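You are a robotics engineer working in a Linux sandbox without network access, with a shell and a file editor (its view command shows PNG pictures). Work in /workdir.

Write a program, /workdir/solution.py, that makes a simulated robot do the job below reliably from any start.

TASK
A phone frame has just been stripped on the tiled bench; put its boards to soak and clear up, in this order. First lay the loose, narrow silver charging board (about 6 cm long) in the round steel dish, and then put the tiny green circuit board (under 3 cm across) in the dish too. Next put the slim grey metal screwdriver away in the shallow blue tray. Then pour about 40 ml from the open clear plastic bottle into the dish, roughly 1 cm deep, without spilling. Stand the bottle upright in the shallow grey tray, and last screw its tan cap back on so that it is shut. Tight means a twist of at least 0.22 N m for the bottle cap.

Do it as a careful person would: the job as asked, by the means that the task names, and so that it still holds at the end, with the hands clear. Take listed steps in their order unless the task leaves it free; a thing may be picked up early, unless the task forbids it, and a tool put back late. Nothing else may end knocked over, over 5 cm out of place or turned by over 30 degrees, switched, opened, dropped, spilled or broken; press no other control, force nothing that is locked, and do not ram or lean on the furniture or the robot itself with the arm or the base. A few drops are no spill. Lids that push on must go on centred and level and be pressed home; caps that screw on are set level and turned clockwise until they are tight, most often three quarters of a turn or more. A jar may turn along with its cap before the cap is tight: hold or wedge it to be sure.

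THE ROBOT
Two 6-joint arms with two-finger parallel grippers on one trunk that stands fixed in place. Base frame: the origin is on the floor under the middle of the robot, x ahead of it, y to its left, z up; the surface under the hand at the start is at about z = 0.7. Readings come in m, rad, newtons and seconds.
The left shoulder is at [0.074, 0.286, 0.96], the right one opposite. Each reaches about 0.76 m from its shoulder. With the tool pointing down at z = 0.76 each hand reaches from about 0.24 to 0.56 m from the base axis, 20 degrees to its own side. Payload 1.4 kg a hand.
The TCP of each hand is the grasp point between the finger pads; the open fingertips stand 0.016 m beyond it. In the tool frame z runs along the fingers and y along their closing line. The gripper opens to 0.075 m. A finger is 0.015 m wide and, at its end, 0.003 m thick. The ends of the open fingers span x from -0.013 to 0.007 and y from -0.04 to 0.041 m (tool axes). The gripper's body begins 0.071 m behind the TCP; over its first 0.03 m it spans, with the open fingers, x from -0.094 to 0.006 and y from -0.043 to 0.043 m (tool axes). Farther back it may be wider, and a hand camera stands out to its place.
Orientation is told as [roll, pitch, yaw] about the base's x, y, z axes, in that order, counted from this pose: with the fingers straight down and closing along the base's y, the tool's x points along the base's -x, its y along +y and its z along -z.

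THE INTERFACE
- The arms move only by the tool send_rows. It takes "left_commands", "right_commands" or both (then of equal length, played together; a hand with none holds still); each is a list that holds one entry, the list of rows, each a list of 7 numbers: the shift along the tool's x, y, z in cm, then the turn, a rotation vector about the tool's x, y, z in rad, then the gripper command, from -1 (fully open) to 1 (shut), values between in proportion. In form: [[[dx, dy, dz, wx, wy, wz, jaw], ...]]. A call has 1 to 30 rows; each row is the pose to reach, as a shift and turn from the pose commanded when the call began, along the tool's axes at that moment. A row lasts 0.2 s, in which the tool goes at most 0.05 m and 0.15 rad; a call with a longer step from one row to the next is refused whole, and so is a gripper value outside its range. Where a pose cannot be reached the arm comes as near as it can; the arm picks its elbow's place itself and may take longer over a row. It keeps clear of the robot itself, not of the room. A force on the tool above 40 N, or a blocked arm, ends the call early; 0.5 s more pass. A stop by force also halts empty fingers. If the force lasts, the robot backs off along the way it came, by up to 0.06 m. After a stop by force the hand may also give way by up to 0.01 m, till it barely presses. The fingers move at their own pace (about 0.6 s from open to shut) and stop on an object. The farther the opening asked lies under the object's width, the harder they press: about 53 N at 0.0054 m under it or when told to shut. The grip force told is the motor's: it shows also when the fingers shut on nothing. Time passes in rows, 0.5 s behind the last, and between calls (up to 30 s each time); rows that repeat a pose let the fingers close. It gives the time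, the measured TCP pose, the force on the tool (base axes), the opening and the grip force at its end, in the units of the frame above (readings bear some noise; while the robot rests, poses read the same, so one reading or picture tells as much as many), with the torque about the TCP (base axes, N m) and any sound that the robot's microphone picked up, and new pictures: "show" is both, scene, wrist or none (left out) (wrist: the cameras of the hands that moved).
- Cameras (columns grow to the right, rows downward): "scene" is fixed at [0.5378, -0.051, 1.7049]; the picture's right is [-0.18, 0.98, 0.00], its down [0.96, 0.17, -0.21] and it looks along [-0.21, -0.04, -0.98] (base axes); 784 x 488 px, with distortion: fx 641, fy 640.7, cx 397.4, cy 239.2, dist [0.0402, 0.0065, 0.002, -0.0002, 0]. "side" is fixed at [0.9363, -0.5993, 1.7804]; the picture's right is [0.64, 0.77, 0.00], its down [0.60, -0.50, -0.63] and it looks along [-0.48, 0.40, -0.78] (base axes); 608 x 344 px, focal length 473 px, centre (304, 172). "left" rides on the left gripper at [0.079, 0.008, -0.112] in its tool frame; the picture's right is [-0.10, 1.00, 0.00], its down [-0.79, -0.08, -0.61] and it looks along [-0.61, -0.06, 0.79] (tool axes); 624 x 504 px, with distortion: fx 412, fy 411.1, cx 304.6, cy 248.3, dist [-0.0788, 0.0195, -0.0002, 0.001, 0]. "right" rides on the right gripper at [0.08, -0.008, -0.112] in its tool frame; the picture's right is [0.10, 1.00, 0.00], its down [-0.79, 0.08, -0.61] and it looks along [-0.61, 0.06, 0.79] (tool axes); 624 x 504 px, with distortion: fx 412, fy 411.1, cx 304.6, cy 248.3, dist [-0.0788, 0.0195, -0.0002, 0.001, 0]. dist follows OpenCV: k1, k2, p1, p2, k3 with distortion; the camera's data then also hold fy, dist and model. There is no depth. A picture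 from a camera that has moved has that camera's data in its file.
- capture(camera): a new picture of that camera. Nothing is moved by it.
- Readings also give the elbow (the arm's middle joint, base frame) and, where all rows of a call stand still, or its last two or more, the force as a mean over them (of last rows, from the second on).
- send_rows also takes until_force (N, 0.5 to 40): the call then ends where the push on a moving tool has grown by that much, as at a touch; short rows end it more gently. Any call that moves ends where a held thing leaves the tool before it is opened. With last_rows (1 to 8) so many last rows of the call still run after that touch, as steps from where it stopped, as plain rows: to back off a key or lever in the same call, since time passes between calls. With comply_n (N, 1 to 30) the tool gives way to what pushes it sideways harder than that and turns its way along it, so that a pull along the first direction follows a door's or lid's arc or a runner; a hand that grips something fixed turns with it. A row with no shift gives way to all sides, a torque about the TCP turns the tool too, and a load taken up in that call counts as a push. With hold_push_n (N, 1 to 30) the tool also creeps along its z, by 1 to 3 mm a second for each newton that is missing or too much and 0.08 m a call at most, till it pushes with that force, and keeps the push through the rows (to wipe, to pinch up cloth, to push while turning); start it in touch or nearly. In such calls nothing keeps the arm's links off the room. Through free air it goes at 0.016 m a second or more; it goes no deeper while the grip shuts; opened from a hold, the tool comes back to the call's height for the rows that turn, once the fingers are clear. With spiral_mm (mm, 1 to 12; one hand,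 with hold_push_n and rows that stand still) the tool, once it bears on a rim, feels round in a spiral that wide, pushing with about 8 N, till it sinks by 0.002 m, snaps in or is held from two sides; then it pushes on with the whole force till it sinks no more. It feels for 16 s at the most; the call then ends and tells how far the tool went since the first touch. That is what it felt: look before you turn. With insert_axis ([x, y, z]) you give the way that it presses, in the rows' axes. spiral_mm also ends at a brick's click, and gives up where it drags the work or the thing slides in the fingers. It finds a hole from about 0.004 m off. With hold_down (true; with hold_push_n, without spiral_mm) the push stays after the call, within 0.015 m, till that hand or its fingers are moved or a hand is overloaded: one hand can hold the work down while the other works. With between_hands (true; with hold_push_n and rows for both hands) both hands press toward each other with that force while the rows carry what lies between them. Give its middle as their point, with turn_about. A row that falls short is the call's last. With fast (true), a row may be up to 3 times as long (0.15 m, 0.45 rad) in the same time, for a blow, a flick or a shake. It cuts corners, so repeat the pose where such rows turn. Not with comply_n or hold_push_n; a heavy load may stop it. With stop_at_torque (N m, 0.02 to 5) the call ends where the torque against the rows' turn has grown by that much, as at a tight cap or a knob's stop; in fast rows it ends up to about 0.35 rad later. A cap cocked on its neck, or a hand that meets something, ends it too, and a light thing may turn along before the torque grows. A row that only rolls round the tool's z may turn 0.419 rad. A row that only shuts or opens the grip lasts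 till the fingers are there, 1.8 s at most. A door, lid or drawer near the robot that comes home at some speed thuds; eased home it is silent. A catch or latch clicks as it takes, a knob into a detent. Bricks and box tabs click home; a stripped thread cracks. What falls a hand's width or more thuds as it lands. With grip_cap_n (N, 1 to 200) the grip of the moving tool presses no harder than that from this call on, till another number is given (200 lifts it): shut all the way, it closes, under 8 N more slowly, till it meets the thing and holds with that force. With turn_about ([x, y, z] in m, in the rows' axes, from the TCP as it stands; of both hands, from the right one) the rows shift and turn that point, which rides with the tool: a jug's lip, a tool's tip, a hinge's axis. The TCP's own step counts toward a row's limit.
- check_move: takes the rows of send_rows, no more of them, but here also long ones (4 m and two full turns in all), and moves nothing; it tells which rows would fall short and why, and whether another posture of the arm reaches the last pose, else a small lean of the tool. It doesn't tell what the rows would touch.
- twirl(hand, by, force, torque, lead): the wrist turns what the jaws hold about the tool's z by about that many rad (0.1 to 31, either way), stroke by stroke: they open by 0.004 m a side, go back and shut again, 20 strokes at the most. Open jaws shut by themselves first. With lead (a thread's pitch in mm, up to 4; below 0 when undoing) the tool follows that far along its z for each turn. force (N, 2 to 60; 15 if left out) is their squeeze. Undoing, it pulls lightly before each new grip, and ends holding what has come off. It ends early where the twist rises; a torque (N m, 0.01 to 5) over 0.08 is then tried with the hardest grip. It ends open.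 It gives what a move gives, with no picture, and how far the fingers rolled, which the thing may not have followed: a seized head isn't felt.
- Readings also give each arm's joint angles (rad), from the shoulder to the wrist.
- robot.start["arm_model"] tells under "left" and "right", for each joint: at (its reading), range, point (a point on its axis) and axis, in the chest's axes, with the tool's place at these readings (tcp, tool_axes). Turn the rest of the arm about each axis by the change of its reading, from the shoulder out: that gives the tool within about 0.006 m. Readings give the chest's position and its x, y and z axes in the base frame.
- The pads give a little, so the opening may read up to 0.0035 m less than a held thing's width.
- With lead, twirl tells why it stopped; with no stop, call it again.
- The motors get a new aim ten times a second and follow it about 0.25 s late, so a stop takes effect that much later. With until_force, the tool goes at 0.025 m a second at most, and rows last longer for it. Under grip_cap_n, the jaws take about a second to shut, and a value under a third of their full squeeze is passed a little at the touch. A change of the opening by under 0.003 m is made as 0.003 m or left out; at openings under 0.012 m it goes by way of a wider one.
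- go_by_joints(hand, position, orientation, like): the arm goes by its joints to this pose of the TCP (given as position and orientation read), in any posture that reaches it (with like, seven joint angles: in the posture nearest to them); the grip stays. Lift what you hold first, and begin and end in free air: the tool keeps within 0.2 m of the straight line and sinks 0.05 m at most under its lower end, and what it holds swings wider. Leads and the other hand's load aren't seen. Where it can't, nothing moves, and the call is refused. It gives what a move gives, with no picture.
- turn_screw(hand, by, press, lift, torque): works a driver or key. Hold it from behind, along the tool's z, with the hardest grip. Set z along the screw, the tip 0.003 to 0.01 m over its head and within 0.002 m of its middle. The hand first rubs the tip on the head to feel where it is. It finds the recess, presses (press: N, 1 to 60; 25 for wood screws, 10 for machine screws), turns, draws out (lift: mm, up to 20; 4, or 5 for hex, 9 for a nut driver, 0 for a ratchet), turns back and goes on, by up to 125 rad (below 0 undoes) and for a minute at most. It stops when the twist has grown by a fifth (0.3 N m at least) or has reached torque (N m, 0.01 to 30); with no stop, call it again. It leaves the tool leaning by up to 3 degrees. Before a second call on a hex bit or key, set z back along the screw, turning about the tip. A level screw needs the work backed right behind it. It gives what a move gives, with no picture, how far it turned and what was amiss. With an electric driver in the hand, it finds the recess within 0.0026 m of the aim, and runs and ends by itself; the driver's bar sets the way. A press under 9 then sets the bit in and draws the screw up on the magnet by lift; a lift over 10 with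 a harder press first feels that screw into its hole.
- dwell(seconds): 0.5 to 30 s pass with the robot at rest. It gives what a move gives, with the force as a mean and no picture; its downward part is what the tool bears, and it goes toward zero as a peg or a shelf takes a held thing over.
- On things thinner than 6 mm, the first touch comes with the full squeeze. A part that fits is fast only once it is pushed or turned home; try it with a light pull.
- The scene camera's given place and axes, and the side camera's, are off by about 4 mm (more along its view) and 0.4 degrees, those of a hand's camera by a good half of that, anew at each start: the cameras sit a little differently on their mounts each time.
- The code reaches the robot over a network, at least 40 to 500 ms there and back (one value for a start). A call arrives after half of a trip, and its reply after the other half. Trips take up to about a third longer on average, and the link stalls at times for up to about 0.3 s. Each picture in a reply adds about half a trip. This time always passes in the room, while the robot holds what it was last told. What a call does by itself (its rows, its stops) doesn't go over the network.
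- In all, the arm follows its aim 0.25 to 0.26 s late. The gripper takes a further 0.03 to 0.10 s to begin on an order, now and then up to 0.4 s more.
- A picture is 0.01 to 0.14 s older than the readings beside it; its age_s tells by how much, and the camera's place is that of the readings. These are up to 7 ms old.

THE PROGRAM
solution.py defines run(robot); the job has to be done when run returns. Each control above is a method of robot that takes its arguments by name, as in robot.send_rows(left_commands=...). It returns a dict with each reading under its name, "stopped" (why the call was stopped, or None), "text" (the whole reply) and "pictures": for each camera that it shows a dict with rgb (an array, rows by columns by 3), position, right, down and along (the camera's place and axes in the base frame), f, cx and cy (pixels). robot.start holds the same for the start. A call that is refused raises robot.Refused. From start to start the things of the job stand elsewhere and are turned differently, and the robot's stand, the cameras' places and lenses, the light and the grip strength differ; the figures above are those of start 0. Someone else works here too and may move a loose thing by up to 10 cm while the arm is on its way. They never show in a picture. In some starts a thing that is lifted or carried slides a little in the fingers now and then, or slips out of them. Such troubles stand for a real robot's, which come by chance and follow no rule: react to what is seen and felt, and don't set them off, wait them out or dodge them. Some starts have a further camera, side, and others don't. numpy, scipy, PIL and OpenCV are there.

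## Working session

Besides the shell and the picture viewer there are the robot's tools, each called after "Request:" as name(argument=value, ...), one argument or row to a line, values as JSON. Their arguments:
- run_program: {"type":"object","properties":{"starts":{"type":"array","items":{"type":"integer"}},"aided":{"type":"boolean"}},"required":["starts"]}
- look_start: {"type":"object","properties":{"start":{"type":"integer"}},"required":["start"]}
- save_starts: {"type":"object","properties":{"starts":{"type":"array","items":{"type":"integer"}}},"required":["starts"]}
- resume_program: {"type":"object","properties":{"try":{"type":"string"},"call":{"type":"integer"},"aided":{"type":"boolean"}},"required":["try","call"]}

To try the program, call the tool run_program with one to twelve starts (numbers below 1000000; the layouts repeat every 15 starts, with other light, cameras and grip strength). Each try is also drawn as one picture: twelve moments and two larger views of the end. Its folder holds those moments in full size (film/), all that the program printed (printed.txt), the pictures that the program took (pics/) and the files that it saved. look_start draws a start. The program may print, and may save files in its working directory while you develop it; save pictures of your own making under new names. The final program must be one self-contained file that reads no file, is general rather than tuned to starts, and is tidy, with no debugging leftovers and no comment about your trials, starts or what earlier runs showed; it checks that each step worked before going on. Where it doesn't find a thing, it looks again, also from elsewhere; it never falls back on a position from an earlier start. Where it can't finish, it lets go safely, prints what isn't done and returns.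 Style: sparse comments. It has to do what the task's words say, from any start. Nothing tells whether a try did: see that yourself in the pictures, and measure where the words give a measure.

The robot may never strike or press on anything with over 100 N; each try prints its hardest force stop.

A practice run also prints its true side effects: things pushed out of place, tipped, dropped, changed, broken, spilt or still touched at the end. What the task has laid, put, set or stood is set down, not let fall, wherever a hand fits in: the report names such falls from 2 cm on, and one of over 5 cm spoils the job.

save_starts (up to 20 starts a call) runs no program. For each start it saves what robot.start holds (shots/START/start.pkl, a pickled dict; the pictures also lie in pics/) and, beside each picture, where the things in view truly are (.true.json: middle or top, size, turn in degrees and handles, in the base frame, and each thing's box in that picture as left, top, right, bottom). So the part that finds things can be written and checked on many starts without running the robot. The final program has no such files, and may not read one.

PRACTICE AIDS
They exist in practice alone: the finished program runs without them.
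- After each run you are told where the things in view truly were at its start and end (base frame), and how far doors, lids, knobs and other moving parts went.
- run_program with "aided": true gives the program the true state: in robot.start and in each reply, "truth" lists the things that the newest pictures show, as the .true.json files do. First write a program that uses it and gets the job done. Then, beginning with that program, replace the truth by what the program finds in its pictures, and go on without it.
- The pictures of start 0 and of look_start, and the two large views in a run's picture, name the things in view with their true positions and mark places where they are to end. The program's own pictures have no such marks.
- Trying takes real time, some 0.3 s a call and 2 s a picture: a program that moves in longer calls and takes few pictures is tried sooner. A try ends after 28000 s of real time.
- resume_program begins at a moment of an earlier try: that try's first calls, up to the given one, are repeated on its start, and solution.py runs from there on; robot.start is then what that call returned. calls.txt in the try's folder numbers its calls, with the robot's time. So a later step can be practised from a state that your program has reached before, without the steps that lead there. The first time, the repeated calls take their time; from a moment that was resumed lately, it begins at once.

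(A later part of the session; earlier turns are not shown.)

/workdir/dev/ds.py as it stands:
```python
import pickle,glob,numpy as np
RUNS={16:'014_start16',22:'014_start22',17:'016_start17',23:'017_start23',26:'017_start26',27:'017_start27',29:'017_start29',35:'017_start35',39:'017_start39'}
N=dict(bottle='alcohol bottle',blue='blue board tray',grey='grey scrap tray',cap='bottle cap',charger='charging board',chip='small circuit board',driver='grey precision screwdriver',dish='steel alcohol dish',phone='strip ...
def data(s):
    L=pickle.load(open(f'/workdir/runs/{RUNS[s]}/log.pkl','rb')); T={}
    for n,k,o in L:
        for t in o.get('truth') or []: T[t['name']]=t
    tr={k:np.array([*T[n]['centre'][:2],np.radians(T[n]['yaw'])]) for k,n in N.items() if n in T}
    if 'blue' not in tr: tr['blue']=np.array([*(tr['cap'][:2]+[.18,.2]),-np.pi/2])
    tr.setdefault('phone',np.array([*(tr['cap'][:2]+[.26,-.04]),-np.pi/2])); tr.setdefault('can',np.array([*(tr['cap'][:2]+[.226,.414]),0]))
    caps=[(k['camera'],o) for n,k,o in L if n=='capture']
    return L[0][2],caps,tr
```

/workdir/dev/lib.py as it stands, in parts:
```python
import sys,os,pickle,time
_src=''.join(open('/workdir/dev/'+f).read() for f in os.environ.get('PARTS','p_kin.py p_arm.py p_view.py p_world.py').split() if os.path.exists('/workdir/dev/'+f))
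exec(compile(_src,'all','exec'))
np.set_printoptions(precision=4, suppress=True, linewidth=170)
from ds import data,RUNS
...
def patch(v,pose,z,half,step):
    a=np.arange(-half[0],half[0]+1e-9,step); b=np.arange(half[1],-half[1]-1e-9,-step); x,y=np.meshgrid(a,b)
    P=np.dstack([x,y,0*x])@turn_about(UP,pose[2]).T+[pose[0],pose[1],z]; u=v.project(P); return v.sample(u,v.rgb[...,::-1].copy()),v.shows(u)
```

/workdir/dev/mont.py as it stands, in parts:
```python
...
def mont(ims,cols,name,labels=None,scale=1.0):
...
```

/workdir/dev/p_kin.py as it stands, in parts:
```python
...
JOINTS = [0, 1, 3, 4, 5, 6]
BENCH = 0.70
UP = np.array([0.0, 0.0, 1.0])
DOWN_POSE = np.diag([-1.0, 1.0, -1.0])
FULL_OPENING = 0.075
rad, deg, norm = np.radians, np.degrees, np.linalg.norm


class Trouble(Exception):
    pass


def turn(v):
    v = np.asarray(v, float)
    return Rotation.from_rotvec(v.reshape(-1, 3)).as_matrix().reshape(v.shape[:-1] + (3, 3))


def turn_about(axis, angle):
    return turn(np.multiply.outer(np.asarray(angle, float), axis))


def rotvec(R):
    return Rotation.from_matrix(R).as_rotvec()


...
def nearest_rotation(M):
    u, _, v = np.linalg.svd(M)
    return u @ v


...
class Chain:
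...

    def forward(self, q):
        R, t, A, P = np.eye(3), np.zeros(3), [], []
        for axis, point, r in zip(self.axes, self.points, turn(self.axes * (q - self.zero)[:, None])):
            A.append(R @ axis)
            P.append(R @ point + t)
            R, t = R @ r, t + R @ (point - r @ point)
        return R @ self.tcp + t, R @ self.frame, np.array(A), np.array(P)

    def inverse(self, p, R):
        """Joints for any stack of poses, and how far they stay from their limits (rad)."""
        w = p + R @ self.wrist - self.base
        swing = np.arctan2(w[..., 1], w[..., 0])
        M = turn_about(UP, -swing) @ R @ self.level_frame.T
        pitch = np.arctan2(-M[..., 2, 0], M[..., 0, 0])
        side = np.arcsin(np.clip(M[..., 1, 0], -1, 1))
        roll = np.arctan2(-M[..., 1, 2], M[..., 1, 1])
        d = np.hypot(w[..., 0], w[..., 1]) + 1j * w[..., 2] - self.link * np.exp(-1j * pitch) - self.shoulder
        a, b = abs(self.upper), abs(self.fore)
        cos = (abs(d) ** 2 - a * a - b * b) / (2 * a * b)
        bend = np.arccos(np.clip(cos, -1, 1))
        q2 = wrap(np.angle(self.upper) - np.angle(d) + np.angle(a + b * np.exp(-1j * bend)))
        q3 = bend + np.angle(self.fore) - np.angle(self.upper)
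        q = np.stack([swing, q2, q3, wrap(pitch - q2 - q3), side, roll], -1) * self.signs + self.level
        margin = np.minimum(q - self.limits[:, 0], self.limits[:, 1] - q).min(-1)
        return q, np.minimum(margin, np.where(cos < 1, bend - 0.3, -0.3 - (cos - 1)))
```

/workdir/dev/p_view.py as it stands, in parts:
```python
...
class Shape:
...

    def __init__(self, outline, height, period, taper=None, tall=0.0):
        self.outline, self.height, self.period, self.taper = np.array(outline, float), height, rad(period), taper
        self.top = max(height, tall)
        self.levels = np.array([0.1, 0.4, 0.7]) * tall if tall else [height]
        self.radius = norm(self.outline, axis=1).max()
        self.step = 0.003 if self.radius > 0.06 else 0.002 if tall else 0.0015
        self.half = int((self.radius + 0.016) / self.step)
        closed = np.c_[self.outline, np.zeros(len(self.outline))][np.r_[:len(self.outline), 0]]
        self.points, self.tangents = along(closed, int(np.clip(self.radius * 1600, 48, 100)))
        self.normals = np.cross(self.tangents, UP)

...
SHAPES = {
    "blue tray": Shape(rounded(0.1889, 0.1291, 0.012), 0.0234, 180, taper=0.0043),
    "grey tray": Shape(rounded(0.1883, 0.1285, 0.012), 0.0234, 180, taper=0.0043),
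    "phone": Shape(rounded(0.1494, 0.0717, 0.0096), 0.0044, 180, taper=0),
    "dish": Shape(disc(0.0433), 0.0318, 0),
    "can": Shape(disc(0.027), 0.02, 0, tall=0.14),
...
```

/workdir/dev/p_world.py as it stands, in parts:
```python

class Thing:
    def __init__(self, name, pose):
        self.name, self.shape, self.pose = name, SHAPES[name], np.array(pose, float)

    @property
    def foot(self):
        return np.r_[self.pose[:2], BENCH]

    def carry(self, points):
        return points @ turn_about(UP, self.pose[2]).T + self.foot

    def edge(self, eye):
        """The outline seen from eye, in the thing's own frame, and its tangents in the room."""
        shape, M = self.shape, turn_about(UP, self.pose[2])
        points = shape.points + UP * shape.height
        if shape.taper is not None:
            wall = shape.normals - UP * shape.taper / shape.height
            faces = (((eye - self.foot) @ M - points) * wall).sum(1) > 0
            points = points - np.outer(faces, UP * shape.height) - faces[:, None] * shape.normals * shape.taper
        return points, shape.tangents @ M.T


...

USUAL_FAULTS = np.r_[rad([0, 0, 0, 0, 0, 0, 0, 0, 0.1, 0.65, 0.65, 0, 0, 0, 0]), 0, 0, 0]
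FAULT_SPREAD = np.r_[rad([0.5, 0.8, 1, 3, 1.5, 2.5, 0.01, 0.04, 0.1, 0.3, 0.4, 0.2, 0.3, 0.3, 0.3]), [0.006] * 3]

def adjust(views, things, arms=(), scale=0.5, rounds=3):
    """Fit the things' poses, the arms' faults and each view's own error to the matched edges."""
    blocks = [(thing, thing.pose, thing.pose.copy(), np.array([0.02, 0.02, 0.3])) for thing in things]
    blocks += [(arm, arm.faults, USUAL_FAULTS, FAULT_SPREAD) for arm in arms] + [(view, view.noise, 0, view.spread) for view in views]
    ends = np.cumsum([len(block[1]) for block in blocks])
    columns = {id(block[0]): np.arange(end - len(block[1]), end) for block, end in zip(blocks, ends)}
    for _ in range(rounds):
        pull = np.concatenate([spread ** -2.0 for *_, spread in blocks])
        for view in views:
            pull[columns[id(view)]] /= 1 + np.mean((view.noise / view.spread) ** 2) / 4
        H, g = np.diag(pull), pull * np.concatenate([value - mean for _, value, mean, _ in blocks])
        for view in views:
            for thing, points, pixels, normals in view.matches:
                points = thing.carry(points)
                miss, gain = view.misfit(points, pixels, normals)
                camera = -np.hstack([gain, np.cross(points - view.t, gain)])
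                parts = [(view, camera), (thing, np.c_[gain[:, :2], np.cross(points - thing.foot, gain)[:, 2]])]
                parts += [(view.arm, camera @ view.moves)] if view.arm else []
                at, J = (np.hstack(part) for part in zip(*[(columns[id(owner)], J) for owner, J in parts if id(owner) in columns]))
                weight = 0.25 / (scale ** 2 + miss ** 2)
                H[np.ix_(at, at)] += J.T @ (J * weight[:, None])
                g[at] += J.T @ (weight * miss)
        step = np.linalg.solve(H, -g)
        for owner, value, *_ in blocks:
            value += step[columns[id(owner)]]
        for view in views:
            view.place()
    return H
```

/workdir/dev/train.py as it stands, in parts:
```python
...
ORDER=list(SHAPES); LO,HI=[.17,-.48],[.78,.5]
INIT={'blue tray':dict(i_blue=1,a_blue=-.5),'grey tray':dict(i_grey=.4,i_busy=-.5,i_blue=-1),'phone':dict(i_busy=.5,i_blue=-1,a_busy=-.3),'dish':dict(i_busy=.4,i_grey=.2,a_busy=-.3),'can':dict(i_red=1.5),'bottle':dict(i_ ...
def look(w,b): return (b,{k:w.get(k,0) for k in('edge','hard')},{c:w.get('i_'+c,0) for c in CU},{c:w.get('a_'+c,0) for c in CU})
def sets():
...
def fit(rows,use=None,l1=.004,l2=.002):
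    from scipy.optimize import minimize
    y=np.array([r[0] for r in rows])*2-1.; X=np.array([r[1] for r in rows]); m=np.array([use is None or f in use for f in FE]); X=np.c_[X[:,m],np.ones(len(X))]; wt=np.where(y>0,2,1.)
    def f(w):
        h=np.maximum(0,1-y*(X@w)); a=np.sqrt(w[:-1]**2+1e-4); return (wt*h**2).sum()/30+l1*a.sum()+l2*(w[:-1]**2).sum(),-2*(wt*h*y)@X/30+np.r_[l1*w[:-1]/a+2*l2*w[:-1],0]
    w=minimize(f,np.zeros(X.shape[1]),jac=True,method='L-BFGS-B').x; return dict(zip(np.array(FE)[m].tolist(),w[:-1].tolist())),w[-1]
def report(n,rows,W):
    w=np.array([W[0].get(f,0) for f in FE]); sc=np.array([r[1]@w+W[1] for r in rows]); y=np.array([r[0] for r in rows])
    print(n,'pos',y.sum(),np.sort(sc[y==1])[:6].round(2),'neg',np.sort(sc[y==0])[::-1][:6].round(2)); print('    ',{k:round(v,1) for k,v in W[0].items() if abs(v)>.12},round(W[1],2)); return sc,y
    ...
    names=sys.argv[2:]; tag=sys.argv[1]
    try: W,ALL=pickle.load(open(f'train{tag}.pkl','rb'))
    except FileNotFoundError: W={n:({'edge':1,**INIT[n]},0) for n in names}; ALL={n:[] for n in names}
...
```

```bash
cd /workdir/dev; mkdir -p old; cp p_*.py old/
python3 - <<'E'
import re
s=open('p_kin.py').read()
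a=s.index('    def forward(self, q):'); b=s.index('    def inverse(')
s=s[:a]+'''    def forward(self, q):
        """Tool place and axes, joint axes and points on them, for any stack of joint angles."""
        turns = np.moveaxis(turn(self.axes * (q - self.zero)[..., None]), -3, 0)
        R, t, A, P = np.eye(3) + 0 * turns[0], 0, [], []
        for axis, point, r in zip(self.axes, self.points, turns):
            A.append(R @ axis)
            P.append(R @ point + t)
            R = R @ r
            t = P[-1] - R @ point
        return R @ self.tcp + t, R @ self.frame, np.stack(A, -2), np.stack(P, -2)

    def slack(self, q):
        return np.minimum(q - self.limits[:, 0], self.limits[:, 1] - q).min(-1)

'''+s[b:]
s=s.replace('''        margin = np.minimum(q - self.limits[:, 0], self.limits[:, 1] - q).min(-1)
        return q, np.minimum(margin, np.where(cos < 1, bend - 0.3, -0.3 - (cos - 1)))''','''        return q, np.minimum(self.slack(q), np.where(cos < 1, bend - 0.3, 0.7 - cos))''')
s=s.replace('''    return Rotation.from_matrix(R).as_rotvec()
''','''    return Rotation.from_matrix(R.reshape(-1, 3, 3)).as_rotvec().reshape(R.shape[:-1])


def flip(R):
    return np.swapaxes(R, -1, -2)


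def grid(*axes):
    return [values.ravel() for values in np.meshgrid(*axes, indexing="ij")]
''')
s=s.replace('''rad, deg, norm = np.radians, np.degrees, np.linalg.norm
''','''rad, norm = np.radians, np.linalg.norm
''')
open('p_kin.py','w').write(s)

s=open('p_world.py').read()
a=s.index('USUAL_FAULTS ='); b=s.index('def adjust')
s=s[:a]+s[b:]
s=s.replace('USUAL_FAULTS, FAULT_SPREAD','arm.USUAL_FAULTS, arm.FAULT_SPREAD')
s=s.replace('''    def __init__(self, name, pose):
        self.name, self.shape, self.pose = name, SHAPES[name], np.array(pose, float)

    @property
    def foot(self):
        return np.r_[self.pose[:2], BENCH]
''','''    def __init__(self, name, pose, floor=BENCH):
        self.name, self.shape, self.pose, self.floor = name, SHAPES[name], np.array(pose, float), floor

    @property
    def foot(self):
        return np.r_[self.pose[:2], self.floor]

    def distance(self, points):
        shape = self.shape
        local = (points - self.foot) @ turn_about(UP, self.pose[2])
        return prism(local, [*shape.outline.max(0), shape.top], 0.01 if shape.period else shape.radius, shape.wall)
''')
s=s.replace('''class Thing:''','''def prism(points, half, corner=0.0, wall=0.0):
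    """Signed distance to a centred upright box with rounded corners, hollow if it has a wall."""
    corner = min(corner, *half[:2])
    x, y, z = np.moveaxis(abs(points) - half + [corner, corner, 0], -1, 0)
    side = np.hypot(np.maximum(x, 0), np.maximum(y, 0)) + np.minimum(np.maximum(x, y), 0) - corner
    side = abs(side + wall / 2) - wall / 2 if wall else side
    return np.hypot(np.maximum(side, 0), np.maximum(z, 0)) + np.minimum(np.maximum(side, z), 0)


class Thing:''')
open('p_world.py','w').write(s)

s=open('p_view.py').read()
s=s.replace('''period, taper=None, tall=0.0):
        self.outline, self.height, self.period, self.taper = np.array(outline, float), height, rad(period), taper
        self.top = max(height, tall)''','''period, taper=None, tall=0.0, wall=0.0):
        self.outline, self.height, self.period = np.array(outline, float), height, rad(period)
        self.taper, self.wall, self.top = taper, wall, max(height, tall)''')
s=s.replace('taper=0.0043)','taper=0.0043, wall=0.007)').replace('0.0318, 0),','0.0318, 0, wall=0.007),')
open('p_view.py','w').write(s)
s=open('lib.py').read()
s=s.replace("np.set_print","deg=np.degrees\nnp.set_print")
open('lib.py','w').write(s)
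s=open('xlog.py').read()
s=s.replace("np.set_print","deg=np.degrees\nnp.set_print")
open('xlog.py','w').write(s)
E
cat > p_arm.py <<'E'


class Arm(Chain):
    """An arm whose true joints differ from their readings, and whose joints stick."""

    WEIGHTS = np.triu(np.ones((6, 5)), -1) * [1.5, 1.0, 0.45, 0.4, 0.7] * 9.8
    STIFFNESS = np.array([80.0, 80, 80, 10, 10, 10])
    PLAY = rad(0.18)
    # Joint offsets, sag under load, twist of the camera's mount, shift of the base.
    USUAL_FAULTS = np.r_[np.zeros(6), rad([0, 0, 0.1, 0.65, 0.65, 0]), np.zeros(6)]
    FAULT_SPREAD = np.r_[rad([0.5, 0.8, 1, 3, 1.5, 2.5, 0.01, 0.04, 0.1, 0.3, 0.4, 0.2, 0.3, 0.3, 0.3]), [0.006] * 3]

    def __init__(self, robot, hand):
        super().__init__(robot.start, hand)
        self.robot, self.hand, self.faults = robot, hand, self.USUAL_FAULTS.copy()
        self.offset, self.sag, self.twist, self.stray = np.split(self.faults, [6, 12, 15])
        self.push, self.play, self.jaw, self.q, self.load_held = 0.0, 0.0, -1.0, None, None
        self.read(robot.start)
        self.aim = self.q.copy()
        (p, R, A, P), picture = self.forward(self.q), robot.start["pictures"][hand]
        self.home = np.cross(A, p - P).T
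        self.eye = R.T @ (picture["position"] - p)
        self.lens = nearest_rotation(R.T @ np.column_stack([picture["right"], picture["down"], picture["along"]]))

    def read(self, state):
        self.state = state
        R = Rotation.from_euler("xyz", self.value("orientation")).as_matrix() @ DOWN_POSE
        q, fine = self.value("joint angles")[JOINTS], self.inverse(self.value("position"), R)[0]
        q = (q + fine) / 2 if abs(fine - q).max() < 0.006 else q
        if self.q is not None:
            self.play = float(np.clip(self.play + (q[0] - self.q[0]) / self.PLAY, -1, 1))
        self.q = q

    def value(self, name):
        return np.array(self.state[f"{self.hand}_{name}"])

    @property
    def width(self):
        return float(self.value("grip_width"))

    def load(self, q):
        """Rough gravity torque on each joint."""
        p, R, A, P = self.forward(q)
        hand = (p + R @ [-0.03, 0, -0.09])[..., None, :]
        centres = np.concatenate([(P[..., 1:4, :] + P[..., 2:5, :]) / 2, P[..., 5:, :], hand], -2)
        return (A * np.cross(UP, self.WEIGHTS @ centres - self.WEIGHTS.sum(1)[:, None] * P)).sum(-1)

    def error(self, q, play=0.0):
        return self.offset + self.sag * self.load(q) - np.eye(6)[0] * self.PLAY * play

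    @property
    def shift(self):
        """Readings are nearly right about position at the first pose, whatever the offsets."""
        return self.stray - self.home @ self.offset

    def pose(self, q=None):
        p, R = self.forward(self.q + self.error(self.q, self.play) if q is None else q + self.error(q))[:2]
        return p + self.shift, R

    def reach(self, p, R):
        """The readings at which the tool truly has these poses, and the room left to the limits."""
        true, margin = self.inverse(p - self.shift, R)
        q = true - self.error(true - self.offset)
        return q, np.minimum(margin, self.slack(q))

    def solve(self, p, R):
        q, margin = self.reach(p, R)
        if margin < -0.03:
            raise Trouble(f"the {self.hand} arm cannot reach {np.round(p, 3)}")
        q[0] += self.PLAY * np.clip(self.play + (q[0] + self.PLAY * self.play - self.q[0]) / self.PLAY * 3, -1, 1)
        return np.clip(q, self.limits[:, 0] + 0.015, self.limits[:, 1] - 0.015)

    def friction(self, q):
        return rad([0.2, 0.14, 0.2, 0.28, 0.24, 0.26] + abs(self.load(q)) * [0, 0.055, 0.03, 0.03, 0, 0])

    def spring(self, q, push):
        """How far past q the soft joints are commanded to press down with this force."""
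        p, _, A, P = self.forward(q)
        return np.cross(A, p - P) @ UP * -push / self.STIFFNESS

    def send(self, rows, **options):
        self.read(self.robot.send_rows(**{self.hand + "_commands": [rows]}, **options))
        stop = self.state["stopped"] or "out of reach" in self.state["text"] and "out of reach"
        if stop:
            self.aim, self.push = self.q.copy(), 0.0
            raise Stopped(f"the {self.hand} arm was stopped: {stop}")

    def follow(self, path, push=0.0, **options):
        """Run through joint positions, commanding each joint ahead by its friction."""
        touch = push or self.push
        pushes = np.minimum(np.arange(1, len(path) + 1) / min(len(path), 4), 1) * (push - self.push) + self.push
        for first in range(0, len(path), 28):
            begin, last, rows, band = self.q, self.q.copy(), [], self.friction(self.q)
            lead = np.clip(self.aim - self.q - self.spring(self.q, self.push), -band, band)
            p0, R0 = self.forward(self.aim)[:2]
            for q, self.push in zip(path[first:first + 28], pushes[first:]):
                moves = abs(q - last) > rad(0.06)
                lead = np.where(moves, np.sign(q - last) * self.friction(q), lead)
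                last = np.where(moves, q, last)
                aim = np.clip(q + lead + self.spring(q, self.push), self.limits[:, 0] + 0.005, self.limits[:, 1] - 0.005)
                p, R = self.forward(aim)[:2]
                rows.append([*map(float, R0.T @ (p - p0) * 100), *map(float, rotvec(R0.T @ R)), self.jaw])
            self.send(rows + rows[-1:], **options)
            band, travel = self.friction(self.q), self.q - begin
            slid = (abs(travel) > rad(0.25)) & (travel * lead > 0)
            self.aim = aim if touch or self.load_held else self.q + np.where(slid, lead, np.clip(aim - self.q, -band, band))

    def glide(self, corners, pace=1.0):
        """Go by joints through the corners, starting and ending gently."""
        fine = np.vstack([np.linspace(a, b, 20) for a, b in zip([self.q, *corners], corners)])
        p, R = self.forward(fine)[:2]
        steps = np.maximum(norm(np.diff(p, axis=0), axis=1) / 0.035, norm(rotvec(R[1:] @ flip(R[:-1])), axis=1) / 0.115)
        way = np.r_[0, np.cumsum(steps + 1e-9)] / pace
        speeds = np.minimum(np.arange(1, way[-1] + 4), np.arange(1, way[-1] + 4)[::-1]).clip(0, 3)
        self.follow(np.column_stack([np.interp(speeds.cumsum() / speeds.sum() * way[-1], way, joint) for joint in fine.T]))

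    def line(self, p, R, step=0.02, swing=0.1, about=np.zeros(3), **options):
        p0, R0 = self.pose()
        w, a, b = rotvec(R @ R0.T), p0 + R0 @ about, p + R @ about
        n = int(max(norm(p - p0) / step, norm(w) / swing)) + 1
        frames = [(f, turn(w * f) @ R0) for f in np.arange(1, n + 1) / n]
        self.follow([self.solve(a + (b - a) * f - M @ about, M) for f, M in frames], **options)

    def settle(self, p, R, tolerance=0.001, tries=4):
        for _ in range(tries):
            here, frame = self.pose()
            if norm(here - p) < tolerance and norm(rotvec(frame @ R.T)) < tolerance * 8:
                break
            self.line(p, R)

    def grip(self, width, rows=3, **options):
        self.jaw = float(np.clip(1 - 2 * width / FULL_OPENING, -1, 1))
        self.send([[0, 0, 0, 0, 0, 0, self.jaw]] * rows, **options)
E
sed -i 's/^class Trouble(Exception):\n    pass//' p_kin.py
python3 - <<'E'
s=open('/workdir/dev/p_kin.py').read()
s=s.replace('''class Trouble(Exception):
    pass
''','''class Trouble(Exception):
    pass


class Stopped(Trouble):
    pass
''')
open('/workdir/dev/p_kin.py','w').write(s)
E
cat B.txt; sed -n 1,40p /workdir/runs/007*/printed.txt | cut -c1-230
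```

```text
charger pos 65 [-0.35 -0.12 -0.    0.16  0.41  0.44] neg [ 0.83  0.13  0.07 -0.15 -0.17 -0.19]
     {'edge': -1.8, 'hard': 2.7, 'i_grey': 1.9, 'i_tan': -1.7, 'i_dark': -6.1, 'i_busy': 3.5, 'i_hidden': 3.2, 'a_grey': -6.7, 'a_tan': -0.5, 'a_dark': -2.3, 'a_busy': -2.2, 'a_hidden': -2.7} -1.39
screwdriver pos 66 [-1.03 -0.93 -0.84 -0.79 -0.6  -0.59] neg [0.46 0.41 0.41 0.33 0.31 0.27]
     {'edge': -1.3, 'hard': 2.2, 'i_blue': -1.4, 'i_grey': 1.1, 'i_tan': -1.6, 'i_green': -0.8, 'i_dark': 1.2, 'i_bright': 1.7, 'i_busy': 1.0, 'i_sharp': -0.3, 'i_hidden': 2.9, 'a_blue': -2.7, 'a_grey': -3.8, 'a_tan': -2.8, 'a_dark': -7.5, 'a_bright': 0.9, 'a_busy': 2.5, 'a_sharp': -2.3, 'a_hidden': -1.8} -1.15
{'name': 'alcohol bottle', 'centre': [0.611, -0.286, 0.778], 'size': [0.071, 0.071, 0.156], 'yaw': 104.0, 'tilt': 0, 'foot_top_z': [0.7, 0.856]}
look 0.9614879311537861 [0.4585 0.032  0.8339]
pre p [ 0.5447 -0.2877  0.8046] err [-0.1 -0.  -0.6] [ 0.1  0.1 -0. ] w 0.075 0.0 F [-2.2 -0.8  1.5] M [-0.05  0.    0.05] t 19.7
{'name': 'alcohol bottle', 'centre': [0.611, -0.286, 0.778], 'size': [0.071, 0.071, 0.156], 'yaw': 104.0, 'tilt': 0, 'foot_top_z': [0.7, 0.856]}
at p [ 0.611  -0.2855  0.7703] err [0.  0.5 0.3] [ 0.1 -0.3 -0.1] w 0.075 0.1 F [-3.8  0.1  3.1] M [ 0.02 -0.02 -0.02] t 24.9
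{'name': 'alcohol bottle', 'centre': [0.613, -0.285, 0.778], 'size': [0.071, 0.071, 0.156], 'yaw': 107.0, 'tilt': 0, 'foot_top_z': [0.7, 0.856]}
shut p [ 0.6116 -0.2853  0.7704] err [0.6 0.7 0.4] [ 0.2  0.  -0.1] w 0.0671 53.3 F [-2.6  0.3  2.5] M [-0.07  0.03 -0.01] t 26.9
{'name': 'alcohol bottle', 'centre': [0.613, -0.282, 0.778], 'size': [0.071, 0.071, 0.156], 'yaw': 107.0, 'tilt': 0, 'foot_top_z': [0.7, 0.856]}
lift p [ 0.6061 -0.286   0.8409] err [-4.9 -0.  -9.1] [ 0.1  1.5 -0.1] w 0.0671 52.8 F [-0.2 -0.1 -2.8] M [ 0.04 -0.07 -0.01] t 29.8
{'name': 'alcohol bottle', 'centre': [0.607, -0.283, 0.847], 'size': [0.071, 0.071, 0.156], 'yaw': 107.0, 'tilt': 2, 'foot_top_z': [0.768, 0.927]}
pour 0.42428193066189657 10.0 110.0
{'name': 'alcohol bottle', 'centre': [0.563, -0.214, 0.846], 'size': [0.071, 0.071, 0.156], 'yaw': -157.0, 'tilt': 59, 'foot_top_z': [0.774, 0.919]}
tilt 80 p [ 0.563  -0.2258  0.8082] err [ 0.1  1.2 -0.2] [ 0.5 -0.  -0. ] w 0.0671 53.8 F [ 0.6 -0.4  1.6] M [0.04 0.04 0.05] t 45.4
{'name': 'alcohol bottle', 'centre': [0.563, -0.217, 0.813], 'size': [0.071, 0.071, 0.156], 'yaw': -158.0, 'tilt': 79, 'foot_top_z': [0.76, 0.866]}
tilt 90 p [ 0.5616 -0.2271  0.797 ] err [-0.9 -1.  -1.5] [-0.2  0.2  0. ] w 0.0671 52.5 F [-4.7 -2.8  0.5] M [ 0.1  -0.01  0.02] t 51.9
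{'name': 'alcohol bottle', 'centre': [0.562, -0.219, 0.8], 'size': [0.071, 0.071, 0.156], 'yaw': -159.0, 'tilt': 89, 'foot_top_z': [0.761, 0.84]}
tilt 97 p [ 0.5633 -0.2241  0.7992] err [ 1.5 -0.1  0.3] [ 0.3 -0.2  0.2] w 0.0671 52.7 F [-3.1 -2.8  0.4] M [0.04 0.07 0.05] t 57.8
{'name': 'alcohol bottle', 'centre': [0.564, -0.215, 0.802], 'size': [0.071, 0.071, 0.156], 'yaw': -160.0, 'tilt': 96, 'foot_top_z': [0.755, 0.848]}
tilt 100 p [ 0.5614 -0.2234  0.7985] err [ 0.1 -0.7  0.3] [ 0.1  0.3 -0.1] w 0.0671 52.5 F [-3.6 -3.   0.7] M [ 0.04 -0.02  0.05] t 62.9
{'name': 'alcohol bottle', 'centre': [0.562, -0.214, 0.801], 'size': [0.071, 0.071, 0.156], 'yaw': -160.0, 'tilt': 99, 'foot_top_z': [0.75, 0.851]}
tilt 102 p [ 0.5627 -0.2207  0.8022] err [1.8 1.  1.1] [ 0.3 -0.7 -0.3] w 0.0671 52.3 F [-0.6 -1.1  0.5] M [0.09 0.06 0.01] t 67.8
{'name': 'alcohol bottle', 'centre': [0.563, -0.212, 0.805], 'size': [0.071, 0.071, 0.156], 'yaw': -161.0, 'tilt': 102, 'foot_top_z': [0.751, 0.858]}
tilt 104 p [ 0.5604 -0.2205  0.8052] err [-0.1  0.1  1.3] [-0.4  0.1  0.2] w 0.067 52.8 F [-1.2 -1.   2.1] M [0.1  0.01 0.03] t 72.8
{'name': 'alcohol bottle', 'centre': [0.561, -0.212, 0.807], 'size': [0.071, 0.071, 0.156], 'yaw': -160.0, 'tilt': 104, 'foot_top_z': [0.751, 0.863]}
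tilt 106 p [ 0.5577 -0.221   0.805 ] err [-2.4 -1.5 -1.7] [-0.3  0.3 -0.3] w 0.067 52.7 F [-4.1 -4.1  1.4] M [0.04 0.02 0.05] t 77.7
{'name': 'alcohol bottle', 'centre': [0.559, -0.212, 0.806], 'size': [0.071, 0.071, 0.156], 'yaw': -161.0, 'tilt': 106, 'foot_top_z': [0.748, 0.865]}
tilt 108 p [ 0.5603 -0.2181  0.8088] err [ 0.6  0.1 -0.6] [0.3 0.1 0.1] w 0.067 51.5 F [-0.6 -1.6  1.4] M [ 0.12  0.04 -0.03] t 82.6
{'name': 'alcohol bottle', 'centre': [0.561, -0.21, 0.81], 'size': [0.071, 0.071, 0.156], 'yaw': -161.0, 'tilt': 107, 'foot_top_z': [0.75, 0.869]}
tilt 111 p [ 0.5593 -0.2167  0.8139] err [ 0.4 -0.5  0.5] [-0.1  0.1  0.3] w 0.0669 51.4 F [-2.2 -3.6  1.2] M [0.11 0.08 0.  ] t 87.8
{'name': 'alcohol bottle', 'centre': [0.56, -0.208, 0.815], 'size': [0.071, 0.071, 0.156], 'yaw': -161.0, 'tilt': 110, 'foot_top_z': [0.751, 0.878]}
tilt 114 p [ 0.5588 -0.214   0.8192] err [ 0.7 -0.1  1.9] [-0.3 -0.4 -0.3] w 0.0669 51.4 F [-3.5 -2.9  1.9] M [-0.02  0.06  0.01] t 92.9
{'name': 'alcohol bottle', 'centre': [0.56, -0.206, 0.819], 'size': [0.071, 0.071, 0.156], 'yaw': -162.0, 'tilt': 114, 'foot_top_z': [0.753, 0.886]}
{'name': 'alcohol bottle', 'centre': [0.558, -0.217, 0.797], 'size': [0.071, 0.071, 0.156], 'yaw': -159.0, 'tilt': 84, 'foot_top_z': [0.75, 0.844]}
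{'name': 'alcohol bottle', 'centre': [0.562, -0.211, 0.851], 'size': [0.071, 0.071, 0.156], 'yaw': -157.0, 'tilt': 59, 'foot_top_z': [0.778, 0.924]}
over tray p [ 0.4027 -0.2982  0.8593] err [-0.3 -0.2 -2.7] [-0.1  0.3  0.2] w 0.0668 51.2 F [ 3.3  0.7 -2. ] M [-0.02  0.05  0.02] t 115.0
{'name': 'alcohol bottle', 'centre': [0.404, -0.295, 0.868], 'size': [0.071, 0.071, 0.156], 'yaw': 106.0, 'tilt': 0, 'foot_top_z': [0.79, 0.947]}
low p [ 0.4053 -0.2988  0.7831] err [ 2.3 -0.8  1.1] [ 0.  -0.3 -0.3] w 0.0668 51.2 F [-2.5 -1.1  5.6] M [0.   0.1  0.03] t 118.1
{'name': 'alcohol bottle', 'centre': [0.408, -0.296, 0.792], 'size': [0.071, 0.071, 0.156], 'yaw': 106.0, 'tilt': 1, 'foot_top_z': [0.714, 0.871]}
down p [ 0.4058 -0.2976  0.7708] err [ 2.8  0.4 -1.2] [-0.  -0.6  0.2] w 0.0668 51.0 F [ 0.5 -1.   1.7] M [0.01 0.06 0.  ] t 120.3
{'name': 'alcohol bottle', 'centre': [0.409, -0.295, 0.781], 'size': [0.071, 0.071, 0.156], 'yaw': 106.0, 'tilt': 1, 'foot_top_z': [0.702, 0.86]}
```

```bash
cd /workdir/dev; cat > t11.py <<'E'
from train import *
for tag in 'AB':
  W,ALL=pickle.load(open(f'train{tag}.pkl','rb'))
  for n in W:
    if n in('blue tray','grey tray','dish','cap','chip'): continue
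    rows=[r for r in ALL[n] if r[2][1]!='side']; Wn=fit(rows); sc,y=report(n,rows,Wn)
    o=np.argsort(sc)
    print('   lowpos',[(rows[i][2],round(sc[i],2).item()) for i in o if y[i]][:10])
    print('   hineg',[(rows[i][2],rows[i][3][:2].round(2).tolist(),round(sc[i],2).item()) for i in o[::-1] if not y[i]][:6])
E
OMP_NUM_THREADS=1 timeout 500 python3 t11.py
```

```text
phone pos 40 [-0.25  0.27  0.35  0.42  0.88  1.03] neg [-0.01 -0.12 -0.48 -0.55 -0.58 -0.58]
     {'edge': 1.8, 'hard': 3.4, 'i_grey': 0.2, 'i_tan': -1.2, 'i_green': 0.3, 'i_dark': 1.1, 'i_busy': 0.6, 'i_sharp': 2.0, 'a_grey': -2.4, 'a_tan': 3.0, 'a_dark': -0.3, 'a_bright': -2.5, 'a_hidden': 2.9} -5.75
   lowpos [((1, 'start'), -0.25), ((2, 'start'), 0.27), ((35, 'ldish'), 0.35), ((29, 'ldish'), 0.42), ((22, 'lcal0'), 0.88), ((16, 'lcal3'), 1.03), ((22, 'lcal3'), 1.05), ((26, 'ldish'), 1.1), ((26, 'rcal6'), 1.15), ((16, 'start'), 1.25)]
   hineg [((29, 'rcal0'), [0.21, -0.18], -0.01), ((12, 'start'), [0.42, 0.02], -0.12), ((9, 'start'), [0.67, 0.29], -0.48), ((23, 'lcal0'), [0.68, 0.28], -0.55), ((9, 'start'), [0.66, 0.26], -0.58), ((29, 'rcal0'), [0.21, -0.16], -0.58)]
can pos 25 [0.63 0.67 0.73 0.81 0.86 0.87] neg [-0.47 -0.53 -0.67 -0.74 -0.76 -0.77]
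     {'edge': 3.8, 'hard': 2.5, 'i_grey': 1.4, 'i_tan': 1.3, 'i_red': 2.5, 'i_dark': 0.9, 'i_busy': 0.5, 'i_sharp': 3.4, 'a_grey': 1.1, 'a_tan': 0.6, 'a_green': -1.9, 'a_red': 0.9, 'a_busy': 1.4, 'a_sharp': 1.6} -7.32
   lowpos [((27, 'scene'), 0.63), ((11, 'start'), 0.67), ((1, 'start'), 0.73), ((39, 'rcal6'), 0.81), ((2, 'start'), 0.86), ((16, 'rcal6'), 0.87), ((26, 'rcal6'), 0.91), ((8, 'start'), 0.92), ((5, 'start'), 1.08), ((14, 'start'), 1.1)]
   hineg [((18, 'start'), [0.57, 0.34], -0.47), ((7, 'start'), [0.61, -0.47], -0.53), ((3, 'start'), [0.57, 0.34], -0.67), ((35, 'rcal6'), [0.53, 0.36], -0.74), ((22, 'scene'), [0.67, 0.23], -0.76), ((22, 'rcal6'), [0.48, 0.4], -0.77)]
bottle pos 30 [-0.18 -0.08  0.04  0.5   0.89  0.91] neg [ 0.02 -0.05 -0.26 -0.53 -0.68 -0.68]
     {'edge': 3.5, 'hard': 2.3, 'i_blue': -0.7, 'i_tan': -2.5, 'i_dark': -2.8, 'i_bright': 0.2, 'i_busy': 2.5, 'i_hidden': 0.1, 'a_grey': -2.9, 'a_tan': -0.4, 'a_dark': -3.1, 'a_bright': -0.3, 'a_sharp': -1.4, 'a_hidden': -0.6} -1.44
   lowpos [((16, 'rcal1'), -0.18), ((39, 'lcal6'), -0.08), ((27, 'rcal2'), 0.04), ((39, 'rcal2'), 0.5), ((22, 'scene'), 0.89), ((29, 'scene'), 0.91), ((2, 'start'), 0.91), ((13, 'start'), 0.97), ((16, 'start'), 1.07), ((14, 'start'), 1.4)]
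   hineg [((29, 'scene'), [0.67, 0.31], 0.02), ((11, 'start'), [0.37, 0.14], -0.05), ((35, 'lcal6'), [0.54, -0.31], -0.26), ((39, 'lcal6'), [0.46, -0.29], -0.53), ((22, 'lcal1'), [0.58, 0.27], -0.68), ((29, 'lcharger'), [0.33, 0.19], -0.68)]
charger pos 56 [-0.29 -0.11  0.29  0.47  0.59  0.65] neg [ 0.19  0.05 -0.14 -0.23 -0.25 -0.29]
     {'edge': -0.4, 'hard': 1.6, 'i_grey': 1.8, 'i_tan': -2.0, 'i_dark': -6.5, 'i_bright': 0.2, 'i_busy': 1.9, 'i_sharp': 1.8, 'i_hidden': 3.9, 'a_grey': -6.5, 'a_tan': -0.6, 'a_dark': -2.2, 'a_bright': -0.3, 'a_busy': -1.2, 'a_sharp': -0.6, 'a_hidden': -2.8} -1.54
   lowpos [((35, 'ldish'), -0.29), ((16, 'ldriver'), -0.11), ((5, 'start'), 0.29), ((8, 'start'), 0.47), ((6, 'start'), 0.59), ((35, 'lcal4'), 0.65), ((16, 'start'), 0.68), ((15, 'start'), 0.71), ((26, 'scene'), 0.72), ((23, 'scene'), 0.75)]
   hineg [((0, 'start'), [0.45, 0.21], 0.19), ((39, 'scene'), [0.67, -0.47], 0.05), ((17, 'lchip'), [0.36, 0.23], -0.14), ((16, 'lcal3'), [0.49, 0.05], -0.23), ((27, 'scene'), [0.33, 0.32], -0.25), ((23, 'lcal3'), [0.52, 0.12], -0.29)]
screwdriver pos 57 [-1.03 -0.94 -0.88 -0.75 -0.57 -0.57] neg [0.46 0.39 0.38 0.33 0.31 0.25]
     {'edge': -1.5, 'hard': 2.4, 'i_blue': -1.4, 'i_grey': 1.1, 'i_tan': -1.5, 'i_green': -0.8, 'i_dark': 1.2, 'i_bright': 1.5, 'i_busy': 1.0, 'i_sharp': -0.2, 'i_hidden': 2.9, 'a_blue': -2.7, 'a_grey': -3.6, 'a_tan': -2.9, 'a_dark': -7.4, 'a_bright': 0.8, 'a_busy': 2.7, 'a_sharp': -2.1, 'a_hidden': -1.7} -1.32
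   lowpos [((26, 'lchip'), -1.03), ((5, 'start'), -0.94), ((18, 'start'), -0.88), ((39, 'lchip'), -0.75), ((14, 'start'), -0.57), ((35, 'lcal1'), -0.57), ((19, 'start'), -0.56), ((26, 'rcal6'), -0.47), ((35, 'lcal2'), -0.45), ((29, 'rcap'), -0.42)]
   hineg [((39, 'rcap'), [0.34, 0.08], 0.46), ((9, 'start'), [0.33, -0.33], 0.39), ((23, 'lcal1'), [0.66, 0.28], 0.38), ((16, 'rcal5'), [0.32, 0.18], 0.33), ((35, 'rcap'), [0.4, 0.1], 0.31), ((29, 'rcal5'), [0.36, 0.17], 0.25)]
```

```bash
cd /workdir/dev; cat > t12.py <<'E'
from train import *
W,ALL=pickle.load(open('trainB.pkl','rb'))
rows=ALL['screwdriver']; w=np.array([W['screwdriver'][0].get(f,0) for f in FE]); sc=np.array([r[1]@w+W['screwdriver'][1] for r in rows])
o=np.argsort(sc); rows=[(rows[i],sc[i]) for i in o if rows[i][2][1]!='side']
pos=[r for r in rows if r[0][0]]; neg=[r for r in rows[::-1] if not r[0][0]]
sel=pos[:12]+pos[-6:]+neg[:12]
ims=[None]*len(sel); lab=[f'{r[2][0]}{r[2][1]} {s:.1f}' for r,s in sel]
for key,T,v,tol in sets():
    for i,(r,s) in enumerate(sel):
        if r[2]==key: ims[i]=patch(v,r[3],.704,(.07,.028),.0006)[0]
mont(ims,5,'m',lab)
E
OMP_NUM_THREADS=1 timeout 500 python3 t12.py
```

```text
(no output)
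```

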